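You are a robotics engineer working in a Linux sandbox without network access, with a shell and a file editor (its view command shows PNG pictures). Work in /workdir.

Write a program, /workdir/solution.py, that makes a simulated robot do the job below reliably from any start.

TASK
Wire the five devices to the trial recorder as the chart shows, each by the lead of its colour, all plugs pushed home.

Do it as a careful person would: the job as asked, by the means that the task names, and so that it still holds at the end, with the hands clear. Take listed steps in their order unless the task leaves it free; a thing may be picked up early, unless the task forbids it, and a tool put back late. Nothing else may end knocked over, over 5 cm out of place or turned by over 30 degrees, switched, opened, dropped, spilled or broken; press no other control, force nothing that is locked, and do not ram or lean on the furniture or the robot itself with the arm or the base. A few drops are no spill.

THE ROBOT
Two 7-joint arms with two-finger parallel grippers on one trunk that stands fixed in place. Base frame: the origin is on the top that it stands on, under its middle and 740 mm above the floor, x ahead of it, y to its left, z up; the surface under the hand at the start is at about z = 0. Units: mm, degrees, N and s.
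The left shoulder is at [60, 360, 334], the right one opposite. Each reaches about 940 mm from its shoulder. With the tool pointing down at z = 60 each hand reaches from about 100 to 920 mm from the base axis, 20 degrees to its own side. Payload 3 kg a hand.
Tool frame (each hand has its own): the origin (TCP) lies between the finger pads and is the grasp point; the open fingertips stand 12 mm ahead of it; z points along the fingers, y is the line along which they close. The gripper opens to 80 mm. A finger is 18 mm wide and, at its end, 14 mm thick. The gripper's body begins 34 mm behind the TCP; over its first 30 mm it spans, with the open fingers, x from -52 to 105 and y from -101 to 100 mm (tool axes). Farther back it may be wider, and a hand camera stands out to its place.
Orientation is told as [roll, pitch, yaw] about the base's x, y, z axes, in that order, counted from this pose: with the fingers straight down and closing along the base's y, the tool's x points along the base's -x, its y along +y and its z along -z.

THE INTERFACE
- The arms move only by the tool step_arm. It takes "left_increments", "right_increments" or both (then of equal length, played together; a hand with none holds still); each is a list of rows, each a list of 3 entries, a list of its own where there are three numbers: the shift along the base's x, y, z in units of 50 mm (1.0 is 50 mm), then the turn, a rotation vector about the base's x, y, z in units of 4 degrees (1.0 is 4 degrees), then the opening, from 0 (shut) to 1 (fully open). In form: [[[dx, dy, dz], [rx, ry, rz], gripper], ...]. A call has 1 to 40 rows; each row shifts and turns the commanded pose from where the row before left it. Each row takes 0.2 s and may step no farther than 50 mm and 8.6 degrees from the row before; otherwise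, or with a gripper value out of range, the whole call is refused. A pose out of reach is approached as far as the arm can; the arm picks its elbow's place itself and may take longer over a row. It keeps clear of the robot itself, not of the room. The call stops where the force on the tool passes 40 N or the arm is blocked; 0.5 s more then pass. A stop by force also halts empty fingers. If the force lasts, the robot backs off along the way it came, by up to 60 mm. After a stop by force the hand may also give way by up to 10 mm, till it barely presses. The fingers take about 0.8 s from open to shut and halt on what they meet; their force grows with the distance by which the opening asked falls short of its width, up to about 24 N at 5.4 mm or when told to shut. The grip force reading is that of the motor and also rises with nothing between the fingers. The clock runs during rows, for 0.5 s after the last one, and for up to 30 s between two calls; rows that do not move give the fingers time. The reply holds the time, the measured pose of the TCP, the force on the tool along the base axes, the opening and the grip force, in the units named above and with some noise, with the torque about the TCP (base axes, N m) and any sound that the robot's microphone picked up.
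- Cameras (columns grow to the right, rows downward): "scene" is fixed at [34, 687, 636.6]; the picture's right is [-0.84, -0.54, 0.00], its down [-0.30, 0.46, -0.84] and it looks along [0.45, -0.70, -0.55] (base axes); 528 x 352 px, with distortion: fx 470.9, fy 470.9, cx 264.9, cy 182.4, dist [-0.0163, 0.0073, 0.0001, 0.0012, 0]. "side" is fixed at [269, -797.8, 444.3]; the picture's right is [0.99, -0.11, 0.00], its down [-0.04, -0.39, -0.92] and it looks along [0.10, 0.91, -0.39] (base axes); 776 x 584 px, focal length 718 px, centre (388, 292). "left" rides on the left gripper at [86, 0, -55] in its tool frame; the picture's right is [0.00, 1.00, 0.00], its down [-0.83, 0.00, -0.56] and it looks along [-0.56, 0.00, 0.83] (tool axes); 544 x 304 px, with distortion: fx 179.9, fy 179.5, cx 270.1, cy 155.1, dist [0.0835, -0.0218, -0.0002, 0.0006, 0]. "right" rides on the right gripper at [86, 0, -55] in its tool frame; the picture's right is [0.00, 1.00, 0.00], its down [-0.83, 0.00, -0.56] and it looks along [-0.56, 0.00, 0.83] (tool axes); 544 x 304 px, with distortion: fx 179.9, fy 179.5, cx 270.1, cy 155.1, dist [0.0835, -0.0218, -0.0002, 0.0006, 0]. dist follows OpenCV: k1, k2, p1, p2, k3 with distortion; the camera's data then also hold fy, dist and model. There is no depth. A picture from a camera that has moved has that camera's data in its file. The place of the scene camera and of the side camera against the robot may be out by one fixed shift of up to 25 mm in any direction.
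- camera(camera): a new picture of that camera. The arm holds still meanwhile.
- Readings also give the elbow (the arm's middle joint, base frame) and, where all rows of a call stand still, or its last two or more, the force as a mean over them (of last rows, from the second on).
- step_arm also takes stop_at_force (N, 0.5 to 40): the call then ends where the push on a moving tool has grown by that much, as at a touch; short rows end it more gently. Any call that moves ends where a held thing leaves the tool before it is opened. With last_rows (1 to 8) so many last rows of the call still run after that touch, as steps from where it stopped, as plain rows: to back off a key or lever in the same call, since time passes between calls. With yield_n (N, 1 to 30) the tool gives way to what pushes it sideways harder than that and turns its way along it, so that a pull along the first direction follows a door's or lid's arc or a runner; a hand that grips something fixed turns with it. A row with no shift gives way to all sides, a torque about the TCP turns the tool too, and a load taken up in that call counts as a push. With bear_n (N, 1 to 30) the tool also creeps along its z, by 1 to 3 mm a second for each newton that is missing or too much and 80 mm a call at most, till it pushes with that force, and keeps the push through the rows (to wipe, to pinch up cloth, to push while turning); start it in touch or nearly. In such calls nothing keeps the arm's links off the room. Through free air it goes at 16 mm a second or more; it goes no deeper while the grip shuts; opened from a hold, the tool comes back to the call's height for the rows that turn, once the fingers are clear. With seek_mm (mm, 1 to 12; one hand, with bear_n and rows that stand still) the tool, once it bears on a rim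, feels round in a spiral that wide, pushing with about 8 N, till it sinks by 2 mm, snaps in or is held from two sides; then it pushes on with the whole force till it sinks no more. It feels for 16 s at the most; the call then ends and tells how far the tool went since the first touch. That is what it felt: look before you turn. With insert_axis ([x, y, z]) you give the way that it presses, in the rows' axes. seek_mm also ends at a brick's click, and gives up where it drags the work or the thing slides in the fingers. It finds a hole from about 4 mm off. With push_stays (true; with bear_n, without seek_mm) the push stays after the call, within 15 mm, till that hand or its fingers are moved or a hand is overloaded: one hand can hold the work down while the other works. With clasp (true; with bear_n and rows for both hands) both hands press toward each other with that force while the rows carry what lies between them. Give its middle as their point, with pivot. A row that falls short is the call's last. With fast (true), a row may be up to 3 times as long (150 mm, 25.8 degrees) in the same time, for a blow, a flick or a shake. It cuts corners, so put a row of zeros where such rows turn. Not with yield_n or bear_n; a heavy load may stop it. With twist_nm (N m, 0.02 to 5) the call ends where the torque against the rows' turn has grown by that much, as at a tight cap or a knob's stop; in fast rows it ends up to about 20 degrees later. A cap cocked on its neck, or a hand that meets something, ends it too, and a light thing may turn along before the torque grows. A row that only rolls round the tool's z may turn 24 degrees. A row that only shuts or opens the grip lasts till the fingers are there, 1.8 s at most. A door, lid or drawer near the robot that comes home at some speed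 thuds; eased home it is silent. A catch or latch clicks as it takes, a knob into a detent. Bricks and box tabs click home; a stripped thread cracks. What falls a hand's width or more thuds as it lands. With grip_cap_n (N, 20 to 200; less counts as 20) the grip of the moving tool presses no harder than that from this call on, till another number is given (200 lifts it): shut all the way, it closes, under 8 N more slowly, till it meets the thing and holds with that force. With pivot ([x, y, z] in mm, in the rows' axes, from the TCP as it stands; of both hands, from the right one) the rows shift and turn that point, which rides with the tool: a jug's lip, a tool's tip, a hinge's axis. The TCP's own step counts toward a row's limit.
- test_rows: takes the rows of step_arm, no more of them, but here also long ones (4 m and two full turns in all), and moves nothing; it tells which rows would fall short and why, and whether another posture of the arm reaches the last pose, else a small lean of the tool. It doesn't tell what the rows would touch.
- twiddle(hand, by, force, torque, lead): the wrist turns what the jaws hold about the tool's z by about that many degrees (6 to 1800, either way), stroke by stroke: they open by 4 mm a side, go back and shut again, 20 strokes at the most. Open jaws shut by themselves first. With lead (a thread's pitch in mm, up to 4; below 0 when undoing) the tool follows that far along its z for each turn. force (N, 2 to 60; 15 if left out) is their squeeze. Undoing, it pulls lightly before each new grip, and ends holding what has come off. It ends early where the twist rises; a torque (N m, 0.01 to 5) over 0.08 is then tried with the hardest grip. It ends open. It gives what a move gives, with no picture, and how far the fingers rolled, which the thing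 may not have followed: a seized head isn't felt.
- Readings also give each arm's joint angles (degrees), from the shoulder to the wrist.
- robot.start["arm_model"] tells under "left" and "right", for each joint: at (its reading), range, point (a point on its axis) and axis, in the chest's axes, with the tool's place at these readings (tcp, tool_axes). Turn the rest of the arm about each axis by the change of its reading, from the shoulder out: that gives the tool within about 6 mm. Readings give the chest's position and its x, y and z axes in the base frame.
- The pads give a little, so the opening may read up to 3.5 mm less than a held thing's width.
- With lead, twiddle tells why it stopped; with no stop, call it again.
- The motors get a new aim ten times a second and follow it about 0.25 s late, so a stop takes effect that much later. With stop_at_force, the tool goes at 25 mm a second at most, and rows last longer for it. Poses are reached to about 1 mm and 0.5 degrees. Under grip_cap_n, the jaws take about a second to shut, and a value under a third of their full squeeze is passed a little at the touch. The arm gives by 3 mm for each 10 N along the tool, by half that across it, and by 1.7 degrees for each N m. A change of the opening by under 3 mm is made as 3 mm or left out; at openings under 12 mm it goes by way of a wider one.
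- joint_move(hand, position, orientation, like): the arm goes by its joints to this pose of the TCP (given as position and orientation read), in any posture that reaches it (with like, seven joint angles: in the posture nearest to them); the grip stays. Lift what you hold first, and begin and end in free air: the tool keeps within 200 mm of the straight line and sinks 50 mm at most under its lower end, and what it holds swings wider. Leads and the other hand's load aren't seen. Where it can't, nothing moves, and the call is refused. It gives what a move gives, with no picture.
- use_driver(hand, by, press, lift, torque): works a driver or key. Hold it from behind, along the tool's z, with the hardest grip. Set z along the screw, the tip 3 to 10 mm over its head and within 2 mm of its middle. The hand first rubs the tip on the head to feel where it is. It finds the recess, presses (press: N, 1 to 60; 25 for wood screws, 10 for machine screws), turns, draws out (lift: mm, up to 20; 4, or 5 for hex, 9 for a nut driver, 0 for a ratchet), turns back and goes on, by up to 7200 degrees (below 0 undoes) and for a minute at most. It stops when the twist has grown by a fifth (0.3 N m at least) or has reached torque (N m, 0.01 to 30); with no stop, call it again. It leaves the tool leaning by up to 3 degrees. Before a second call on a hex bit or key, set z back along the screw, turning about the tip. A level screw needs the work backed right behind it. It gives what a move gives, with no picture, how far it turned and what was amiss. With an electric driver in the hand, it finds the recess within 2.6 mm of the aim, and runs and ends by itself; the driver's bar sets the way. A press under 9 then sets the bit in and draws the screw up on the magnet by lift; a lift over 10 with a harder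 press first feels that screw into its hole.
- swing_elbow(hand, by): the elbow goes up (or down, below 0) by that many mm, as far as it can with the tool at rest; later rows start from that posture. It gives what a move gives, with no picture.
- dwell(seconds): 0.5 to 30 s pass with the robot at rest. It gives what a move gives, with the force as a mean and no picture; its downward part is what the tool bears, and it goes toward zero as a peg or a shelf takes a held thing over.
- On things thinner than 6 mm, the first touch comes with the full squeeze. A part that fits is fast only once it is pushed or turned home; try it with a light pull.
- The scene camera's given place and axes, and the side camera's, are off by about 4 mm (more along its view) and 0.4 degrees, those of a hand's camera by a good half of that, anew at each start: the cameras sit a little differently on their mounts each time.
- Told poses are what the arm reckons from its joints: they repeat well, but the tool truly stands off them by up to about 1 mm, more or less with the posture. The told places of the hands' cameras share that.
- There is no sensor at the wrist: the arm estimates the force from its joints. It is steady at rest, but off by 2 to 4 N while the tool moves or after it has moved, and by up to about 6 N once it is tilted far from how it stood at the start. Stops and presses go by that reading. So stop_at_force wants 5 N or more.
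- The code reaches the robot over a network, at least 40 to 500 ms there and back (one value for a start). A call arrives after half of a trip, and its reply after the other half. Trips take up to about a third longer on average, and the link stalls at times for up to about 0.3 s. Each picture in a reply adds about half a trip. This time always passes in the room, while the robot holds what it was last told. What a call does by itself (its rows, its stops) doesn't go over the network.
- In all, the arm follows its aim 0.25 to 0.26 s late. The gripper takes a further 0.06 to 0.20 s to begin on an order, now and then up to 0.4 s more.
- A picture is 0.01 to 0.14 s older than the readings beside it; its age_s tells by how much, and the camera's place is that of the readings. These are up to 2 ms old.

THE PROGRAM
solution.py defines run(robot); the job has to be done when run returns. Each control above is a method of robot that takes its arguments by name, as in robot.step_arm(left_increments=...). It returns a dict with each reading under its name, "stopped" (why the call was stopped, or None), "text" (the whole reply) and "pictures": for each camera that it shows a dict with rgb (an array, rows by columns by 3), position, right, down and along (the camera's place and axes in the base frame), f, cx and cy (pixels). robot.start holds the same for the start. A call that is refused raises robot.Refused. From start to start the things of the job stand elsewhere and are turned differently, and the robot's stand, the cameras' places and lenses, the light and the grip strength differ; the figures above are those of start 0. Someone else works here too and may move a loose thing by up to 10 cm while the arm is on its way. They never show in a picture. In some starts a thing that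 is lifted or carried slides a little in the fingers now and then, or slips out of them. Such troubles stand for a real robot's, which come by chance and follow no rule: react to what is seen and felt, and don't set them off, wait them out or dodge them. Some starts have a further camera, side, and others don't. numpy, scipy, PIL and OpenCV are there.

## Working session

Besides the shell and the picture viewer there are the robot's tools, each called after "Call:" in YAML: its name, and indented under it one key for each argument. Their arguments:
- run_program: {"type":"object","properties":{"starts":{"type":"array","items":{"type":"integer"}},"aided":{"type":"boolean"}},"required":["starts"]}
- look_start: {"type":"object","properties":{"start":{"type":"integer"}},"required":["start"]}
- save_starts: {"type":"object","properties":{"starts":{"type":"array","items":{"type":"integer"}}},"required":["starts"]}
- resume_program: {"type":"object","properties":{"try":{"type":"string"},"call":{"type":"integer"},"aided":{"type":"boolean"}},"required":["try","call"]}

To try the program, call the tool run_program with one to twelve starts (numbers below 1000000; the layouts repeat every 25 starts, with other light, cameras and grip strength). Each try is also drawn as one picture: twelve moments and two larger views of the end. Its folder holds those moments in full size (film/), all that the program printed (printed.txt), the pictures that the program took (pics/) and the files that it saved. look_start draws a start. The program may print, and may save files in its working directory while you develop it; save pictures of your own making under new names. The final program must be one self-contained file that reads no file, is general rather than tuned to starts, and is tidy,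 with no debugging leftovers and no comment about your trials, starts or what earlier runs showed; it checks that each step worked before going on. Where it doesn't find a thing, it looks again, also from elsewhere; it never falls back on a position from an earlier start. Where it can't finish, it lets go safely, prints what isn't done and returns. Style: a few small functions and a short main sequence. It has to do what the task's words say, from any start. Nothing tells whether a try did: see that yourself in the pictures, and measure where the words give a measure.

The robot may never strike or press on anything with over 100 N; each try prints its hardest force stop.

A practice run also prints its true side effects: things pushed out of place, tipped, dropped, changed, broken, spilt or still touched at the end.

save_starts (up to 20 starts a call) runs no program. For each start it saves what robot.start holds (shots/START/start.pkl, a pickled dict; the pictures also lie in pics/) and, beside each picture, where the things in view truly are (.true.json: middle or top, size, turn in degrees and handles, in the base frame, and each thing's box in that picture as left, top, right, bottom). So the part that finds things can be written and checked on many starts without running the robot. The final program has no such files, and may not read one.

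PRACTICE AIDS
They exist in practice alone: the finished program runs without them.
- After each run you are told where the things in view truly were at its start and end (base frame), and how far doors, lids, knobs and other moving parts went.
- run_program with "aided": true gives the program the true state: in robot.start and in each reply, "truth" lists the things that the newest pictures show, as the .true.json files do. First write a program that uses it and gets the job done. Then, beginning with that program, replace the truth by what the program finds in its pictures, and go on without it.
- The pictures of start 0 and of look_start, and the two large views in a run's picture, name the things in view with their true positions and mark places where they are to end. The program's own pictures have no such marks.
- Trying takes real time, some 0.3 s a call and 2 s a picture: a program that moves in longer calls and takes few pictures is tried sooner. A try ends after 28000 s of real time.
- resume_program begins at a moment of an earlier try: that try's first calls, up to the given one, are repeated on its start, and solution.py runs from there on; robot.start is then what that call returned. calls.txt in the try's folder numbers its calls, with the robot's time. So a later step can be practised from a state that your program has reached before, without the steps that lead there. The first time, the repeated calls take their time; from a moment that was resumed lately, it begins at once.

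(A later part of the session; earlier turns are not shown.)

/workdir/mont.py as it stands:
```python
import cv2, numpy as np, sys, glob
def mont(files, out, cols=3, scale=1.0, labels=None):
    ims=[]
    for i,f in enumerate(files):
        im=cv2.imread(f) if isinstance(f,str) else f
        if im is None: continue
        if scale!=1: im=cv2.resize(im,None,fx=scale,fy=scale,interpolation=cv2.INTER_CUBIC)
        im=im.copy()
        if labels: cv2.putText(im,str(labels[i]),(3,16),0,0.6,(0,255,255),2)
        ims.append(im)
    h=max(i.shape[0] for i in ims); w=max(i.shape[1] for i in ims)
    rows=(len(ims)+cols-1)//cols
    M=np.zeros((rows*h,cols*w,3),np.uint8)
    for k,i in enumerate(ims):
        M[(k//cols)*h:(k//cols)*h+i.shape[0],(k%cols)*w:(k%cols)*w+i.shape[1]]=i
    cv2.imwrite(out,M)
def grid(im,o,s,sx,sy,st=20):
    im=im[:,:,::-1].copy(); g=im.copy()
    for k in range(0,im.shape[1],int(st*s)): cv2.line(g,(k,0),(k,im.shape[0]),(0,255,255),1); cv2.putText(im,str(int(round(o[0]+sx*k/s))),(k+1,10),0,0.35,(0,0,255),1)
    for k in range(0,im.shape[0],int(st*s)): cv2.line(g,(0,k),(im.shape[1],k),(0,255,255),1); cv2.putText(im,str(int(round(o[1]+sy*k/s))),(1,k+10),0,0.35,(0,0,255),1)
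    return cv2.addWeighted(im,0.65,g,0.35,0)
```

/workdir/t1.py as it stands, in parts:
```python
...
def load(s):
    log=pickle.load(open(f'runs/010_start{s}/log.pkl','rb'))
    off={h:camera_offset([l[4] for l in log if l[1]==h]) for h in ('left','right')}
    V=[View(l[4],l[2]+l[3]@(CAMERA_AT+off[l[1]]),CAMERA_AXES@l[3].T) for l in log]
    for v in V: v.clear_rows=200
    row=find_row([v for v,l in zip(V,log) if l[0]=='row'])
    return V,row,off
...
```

```bash
cd /workdir; grep -v '^   \.t' runs/012_start8/dev.txt | cut -c1-150 | head -90
```

```text
ROW [510.5         -0.52374391   0.        ] ['(-1.0,-2.2,-2.9)', '(0.6,0.4,-0.2)']
SURVEY pic8 t25 home 0 filled 0 gre(330,98,-16) gre(342,144,-16) blu(367,260,34) blu(341,300,34) ora(471,55,-11) ora(465,7,-8) red(325,-266,37) red(35
 plan left black (388.7,-79.7) yaw-4 fit0.91 skew0 lean10 hold16 op35 cost67 -> recSCREEN
 aim pic10 left black (386.7,-78.4) yaw-4 fit0.96 skew0 lean10 hold16 op35 cost68 -> recSCREEN
   grip (385.5,-79.1,14.4) w 20.2 F (2.3,-0.8,1.1)
 take True 20.2
 plug_in False seated at (492.9,-48.5,43.7) NOT HOME
 LAY (396.0,-80.0,6.0)
SURVEY pic11 t65 home 0 filled 0 gre(330,98,-16) gre(341,144,-15) blu(366,260,34) blu(340,300,34) ora(471,55,-11) ora(465,8,-7) red(325,-265,37) red(3
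 plan left orange (470.8,54.7) yaw-11 fit0.91 skew0 lean16 hold26 op31 cost69 -> recHEAT
 aim pic13 left orange (472.8,55.5) yaw-10 fit0.97 skew0 lean22 hold21 op31 cost71 -> recHEAT
   grip (465.0,56.7,16.9) w 16.5 F (1.6,0.1,-1.3)
 take True 16.5
 plug_in True seated at (485.9,95.5,43.8) HOME
SURVEY pic14 t100 home 1 filled 1 gre(341,144,-15) gre(332,98,-13) blu(367,260,34) blu(340,300,34) ora(463,7,-11) red(325,-266,37) red(354,-304,36) bl
 plan left orange (462.8,6.7) yaw-11 fit0.93 skew0 lean16 hold26 op31 cost42 -> devHEAT
 aim pic16 left orange (464.9,8.2) yaw-10 fit0.97 skew0 lean16 hold26 op31 cost42 -> devHEAT
   grip (452.2,9.9,15.7) w 16.2 F (1.0,-1.2,-0.2)
 take True 16.2
 plug_in True seated at (482.1,184.5,43.3) HOME
SURVEY pic17 t143 home 2 filled 2 gre(342,144,-15) gre(332,100,-12) blu(367,260,34) blu(341,300,34) red(325,-265,37) red(354,-304,36) bla(399,-81,-10)
 plan right blue (367.0,259.5) yaw34 fit0.91 skew0 lean22 hold26 op31 cost119 -> devCAM
 aim pic19 right blue (366.4,259.7) yaw33 fit0.95 skew0 lean10 hold16 op31 cost185 -> recCAM
   grip (364.9,259.6,14.8) w 16.2 F (1.0,-0.5,0.1)
 take True 16.2
 plug_in True seated at (493.1,-0.5,42.7) HOME
SURVEY pic20 t188 home 3 filled 3 gre(389,81,28) gre(359,143,76) blu(339,282,77) red(325,-266,37) red(354,-304,36) bla(399,-82,-9) bla(389,-136,-24)
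 plan left blue (339.4,281.8) yaw77 fit0.90 skew0 lean22 hold26 op31 cost86 -> devCAM
 aim pic22 left blue (340.0,282.0) yaw77 fit0.93 skew0 lean22 hold26 op31 cost90 -> devCAM
   grip (336.4,269.2,15.8) w 16.2 F (-1.0,-0.8,-0.9)
 take True 16.2
 plug_in True seated at (480.9,269.5,43.8) HOME
SURVEY pic23 t234 home 4 filled 4 gre(408,69,-7) gre(426,144,46) red(325,-266,37) red(354,-304,36) bla(399,-81,-10) bla(389,-136,-24)
 plan left red (354.2,-303.6) yaw36 fit0.92 skew0 lean16 hold21 op29 cost122 -> devSTOP
 aim pic25 left red (356.6,-302.8) yaw37 fit0.95 skew0 lean16 hold21 op29 cost120 -> devSTOP
   grip (350.6,-307.7,15.8) w 13.5 F (1.3,0.5,-0.8)
 take True 13.5
 plug_in True seated at (487.2,-195.5,42.8) HOME
SURVEY pic26 t275 home 5 filled 5 gre(408,69,-7) gre(425,144,46) red(388,-148,-1) bla(390,-130,-16) bla(399,-81,-10)
 plan left black (399.1,-81.1) yaw-10 fit0.90 skew0 lean10 hold16 op35 cost62 -> recSCREEN
 aim pic28 left black (398.1,-80.3) yaw-9 fit0.96 skew0 lean10 hold16 op35 cost63 -> recSCREEN
   grip (397.0,-80.9,14.8) w 20.2 F (0.7,-0.6,-1.3)
 take True 20.2
 plug_in True seated at (492.9,-48.5,43.7) HOME
SURVEY pic29 t311 home 6 filled 6 gre(425,144,46) gre(407,69,-7) red(388,-149,-1) bla(398,-130,-27)
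 plan left green (407.0,69.3) yaw-7 fit0.87 skew0 lean10 hold16 op29 cost378 -> recMIC
 aim pic31 left green (409.0,69.7) yaw-6 fit0.92 skew-12 lean10 hold26 op36 cost440 -> recMIC
   grip (398.5,71.2,16.5) w 13.8 F (2.2,-0.4,5.3)
 take True 13.8
 plug_in True seated at (483.2,47.5,42.2) NOT HOME
SURVEY pic32 t358 home 6 filled 6 gre(467,129,37) gre(464,44,-2) red(388,-149,-2) bla(398,-130,-27)
 plan left green (463.6,44.3) yaw-2 fit0.90 skew0 lean10 hold26 op23 cost340 -> recMIC
 aim pic34 left green (463.3,45.2) yaw-3 fit0.96 skew0 lean27 hold21 op29 cost342 -> recMIC
   grip (454.3,46.1,16.5) w 13.8 F (2.2,0.0,0.1)
 take True 13.8
 plug_in True seated at (485.0,47.5,43.6) HOME
SURVEY pic35 t395 home 7 filled 7 gre(470,118,38) red(388,-149,-1) bla(398,-130,-27)
 plan left red (388.4,-148.6) yaw-1 fit0.93 skew12 lean10 hold26 op30 cost490 -> recSTOP
 aim pic37 left red (388.4,-148.3) yaw-1 fit0.96 skew12 lean10 hold26 op30 cost567 -> recSTOP
 take False 30.5
SURVEY pic38 t413 home 7 filled 7 gre(470,118,37) red(389,-148,-1) bla(399,-130,-28)
 plan left red (388.7,-148.5) yaw-1 fit0.93 skew12 lean10 hold26 op30 cost479 -> recSTOP
 aim pic40 left red (388.1,-148.3) yaw-1 fit0.96 skew12 lean10 hold26 op30 cost511 -> recSTOP
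 take False 30.5
SURVEY pic41 t432 home 7 filled 7 gre(469,118,38) red(389,-149,-1) bla(399,-130,-28)
 plan left red (388.6,-148.6) yaw-1 fit0.93 skew12 lean10 hold26 op30 cost430 -> recSTOP
 aim pic43 left red (387.9,-148.5) yaw-1 fit0.96 skew12 lean10 hold26 op30 cost500 -> recSTOP
 take False 30.0
SURVEY pic44 t450 home 7 filled 7 gre(470,118,38) red(389,-149,-1) bla(399,-130,-29)
 plan right black (399.4,-130.1) yaw-29 fit0.92 skew28 lean10 hold16 op51 cost735 -> devSCREEN
 aim pic46 right black (398.3,-129.5) yaw-27 fit0.96 skew-12 lean27 hold26 op36 cost652 -> devSCREEN
 take False 35.9
SURVEY pic47 t476 home 7 filled 7 gre(470,118,39) red(389,-149,-1) bla(400,-130,-28)
 plan left red (389.4,-149.0) yaw-1 fit0.93 skew12 lean10 hold26 op30 cost423 -> recSTOP
 aim pic49 left red (389.0,-148.7) yaw-1 fit0.97 skew12 lean27 hold26 op30 cost492 -> recSTOP
 take False 30.5
SURVEY pic50 t493 home 7 filled 7 gre(469,118,38) red(389,-150,-1) bla(401,-131,-31)
 plan left red (388.7,-149.8) yaw-1 fit0.94 skew12 lean27 hold26 op30 cost314 -> recSTOP
 aim pic52 left red (388.8,-149.1) yaw-0 fit0.96 skew12 lean10 hold26 op36 cost441 -> recSTOP
 take False 36.2
SURVEY pic53 t512 home 7 filled 7 gre(470,118,38) red(389,-150,-0) bla(401,-131,-31)
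 plan right black (401.2,-130.9) yaw-31 fit0.92 skew28 lean10 hold16 op51 cost688 -> devSCREEN
 aim pic55 right black (400.7,-130.0) yaw-30 fit0.97 skew-12 lean27 hold26 op36 cost589 -> devSCREEN
 take False 35.6
SURVEY pic56 t538 home 7 filled 7 gre(470,118,39) red(389,-150,-1) bla(402,-131,-30)
 plan left red (389.3,-149.8) yaw-1 fit0.93 skew12 lean27 hold26 op30 cost300 -> recSTOP
 aim pic58 left red (389.5,-149.0) yaw-0 fit0.96 skew12 lean10 hold26 op36 cost459 -> recSTOP
 take False 36.5
SURVEY pic59 t555 home 7 filled 7 gre(469,118,38) red(391,-151,2) bla(403,-131,-31)
 plan left black (402.7,-130.7) yaw-31 fit0.92 skew-12 lean27 hold26 op36 cost616 -> devSCREEN
```

```bash
cd /workdir; cat > dv.py <<'E'
import sys,pickle,glob,cv2,numpy as np
from mont import mont
def run_dir(k): return sorted(glob.glob('runs/'+k+'*' if '_' not in k else 'runs/'+k))[-1]
def shots(k): return pickle.load(open(run_dir(k)+'/dev.pkl','rb'))
if __name__=='__main__':
    EV,ST=shots(sys.argv[1]); sel=eval(sys.argv[2]); sc=float(sys.argv[3]) if len(sys.argv)>3 else 1.5; cols=int(sys.argv[4]) if len(sys.argv)>4 else 3
    mont([EV[i][2][0]['rgb'][:235,92:452][::-1,::-1,::-1] for i in sel],'v/a.png',cols,sc,list(sel))
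E
python dv.py 012_start0 '[8,17,20,32,34,35,41,43,44]'; grep -A12 'aim pic10' runs/012_start8/dev.txt | cut -c1-200;  grep -A16 'aim pic31' runs/012_start8/dev.txt | cut -c1-200
```

```text
 aim pic10 left black (386.7,-78.4) yaw-4 fit0.96 skew0 lean10 hold16 op35 cost68 -> recSCREEN
   grip (385.5,-79.1,14.4) w 20.2 F (2.3,-0.8,1.1)
 take True 20.2
   .t43 (478.2,-48.8,43.7) F (0.0,-0.2,-1.3) w 20.2  
   .t54 (487.3,-48.9,43.6) F (0.5,2.0,-0.8) w 20.2  stopped in row 2 (left hand): it sank and bears again, or is held from
 plug_in False seated at (492.9,-48.5,43.7) NOT HOME
 LAY (396.0,-80.0,6.0)
SURVEY pic11 t65 home 0 filled 0 gre(330,98,-16) gre(341,144,-15) blu(366,260,34) blu(340,300,34) ora(471,55,-11) ora(465,8,-7) red(325,-265,37) red(354,-304,36) bla(389,-136,-24) bla(399,-81,-9)
 plan left orange (470.8,54.7) yaw-11 fit0.91 skew0 lean16 hold26 op31 cost69 -> recHEAT
 aim pic13 left orange (472.8,55.5) yaw-10 fit0.97 skew0 lean22 hold21 op31 cost71 -> recHEAT
   grip (465.0,56.7,16.9) w 16.5 F (1.6,0.1,-1.3)
 take True 16.5
   .t86 (466.9,95.4,43.9) F (0.7,-0.6,-1.3) w 16.5  
 aim pic31 left green (409.0,69.7) yaw-6 fit0.92 skew-12 lean10 hold26 op36 cost440 -> recMIC
   grip (398.5,71.2,16.5) w 13.8 F (2.2,-0.4,5.3)
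 take True 13.8
   .t330 (447.1,48.0,42.7) F (0.8,-0.6,-0.9) w 13.5  
   .t347 (484.5,49.7,47.3) F (0.7,1.0,-0.6) w 13.8  stopped in row 2 (left hand): it sank and bears again, or is held from
   .t348 (484.5,49.4,47.2) F (-5.2,1.0,-1.2) w 13.8  
   .t349 (485.7,49.3,46.0) F (-8.9,0.7,-2.7) w 13.8  
   .t350 (487.0,49.6,45.0) F (-11.1,-0.4,-3.5) w 13.8  
   .t351 (489.6,49.2,44.6) F (-12.1,-0.7,-4.7) w 13.8  
   .t352 (489.7,49.9,47.3) F (-3.1,0.9,-1.8) w 13.8  
 plug_in True seated at (483.2,47.5,42.2) NOT HOME
SURVEY pic32 t358 home 6 filled 6 gre(467,129,37) gre(464,44,-2) red(388,-149,-2) bla(398,-130,-27)
 plan left green (463.6,44.3) yaw-2 fit0.90 skew0 lean10 hold26 op23 cost340 -> recMIC
 aim pic34 left green (463.3,45.2) yaw-3 fit0.96 skew0 lean27 hold21 op29 cost342 -> recMIC
   grip (454.3,46.1,16.5) w 13.8 F (2.2,0.0,0.1)
 take True 13.8
   .t378 (448.4,47.7,43.2) F (1.0,0.1,-0.9) w 13.8  
```

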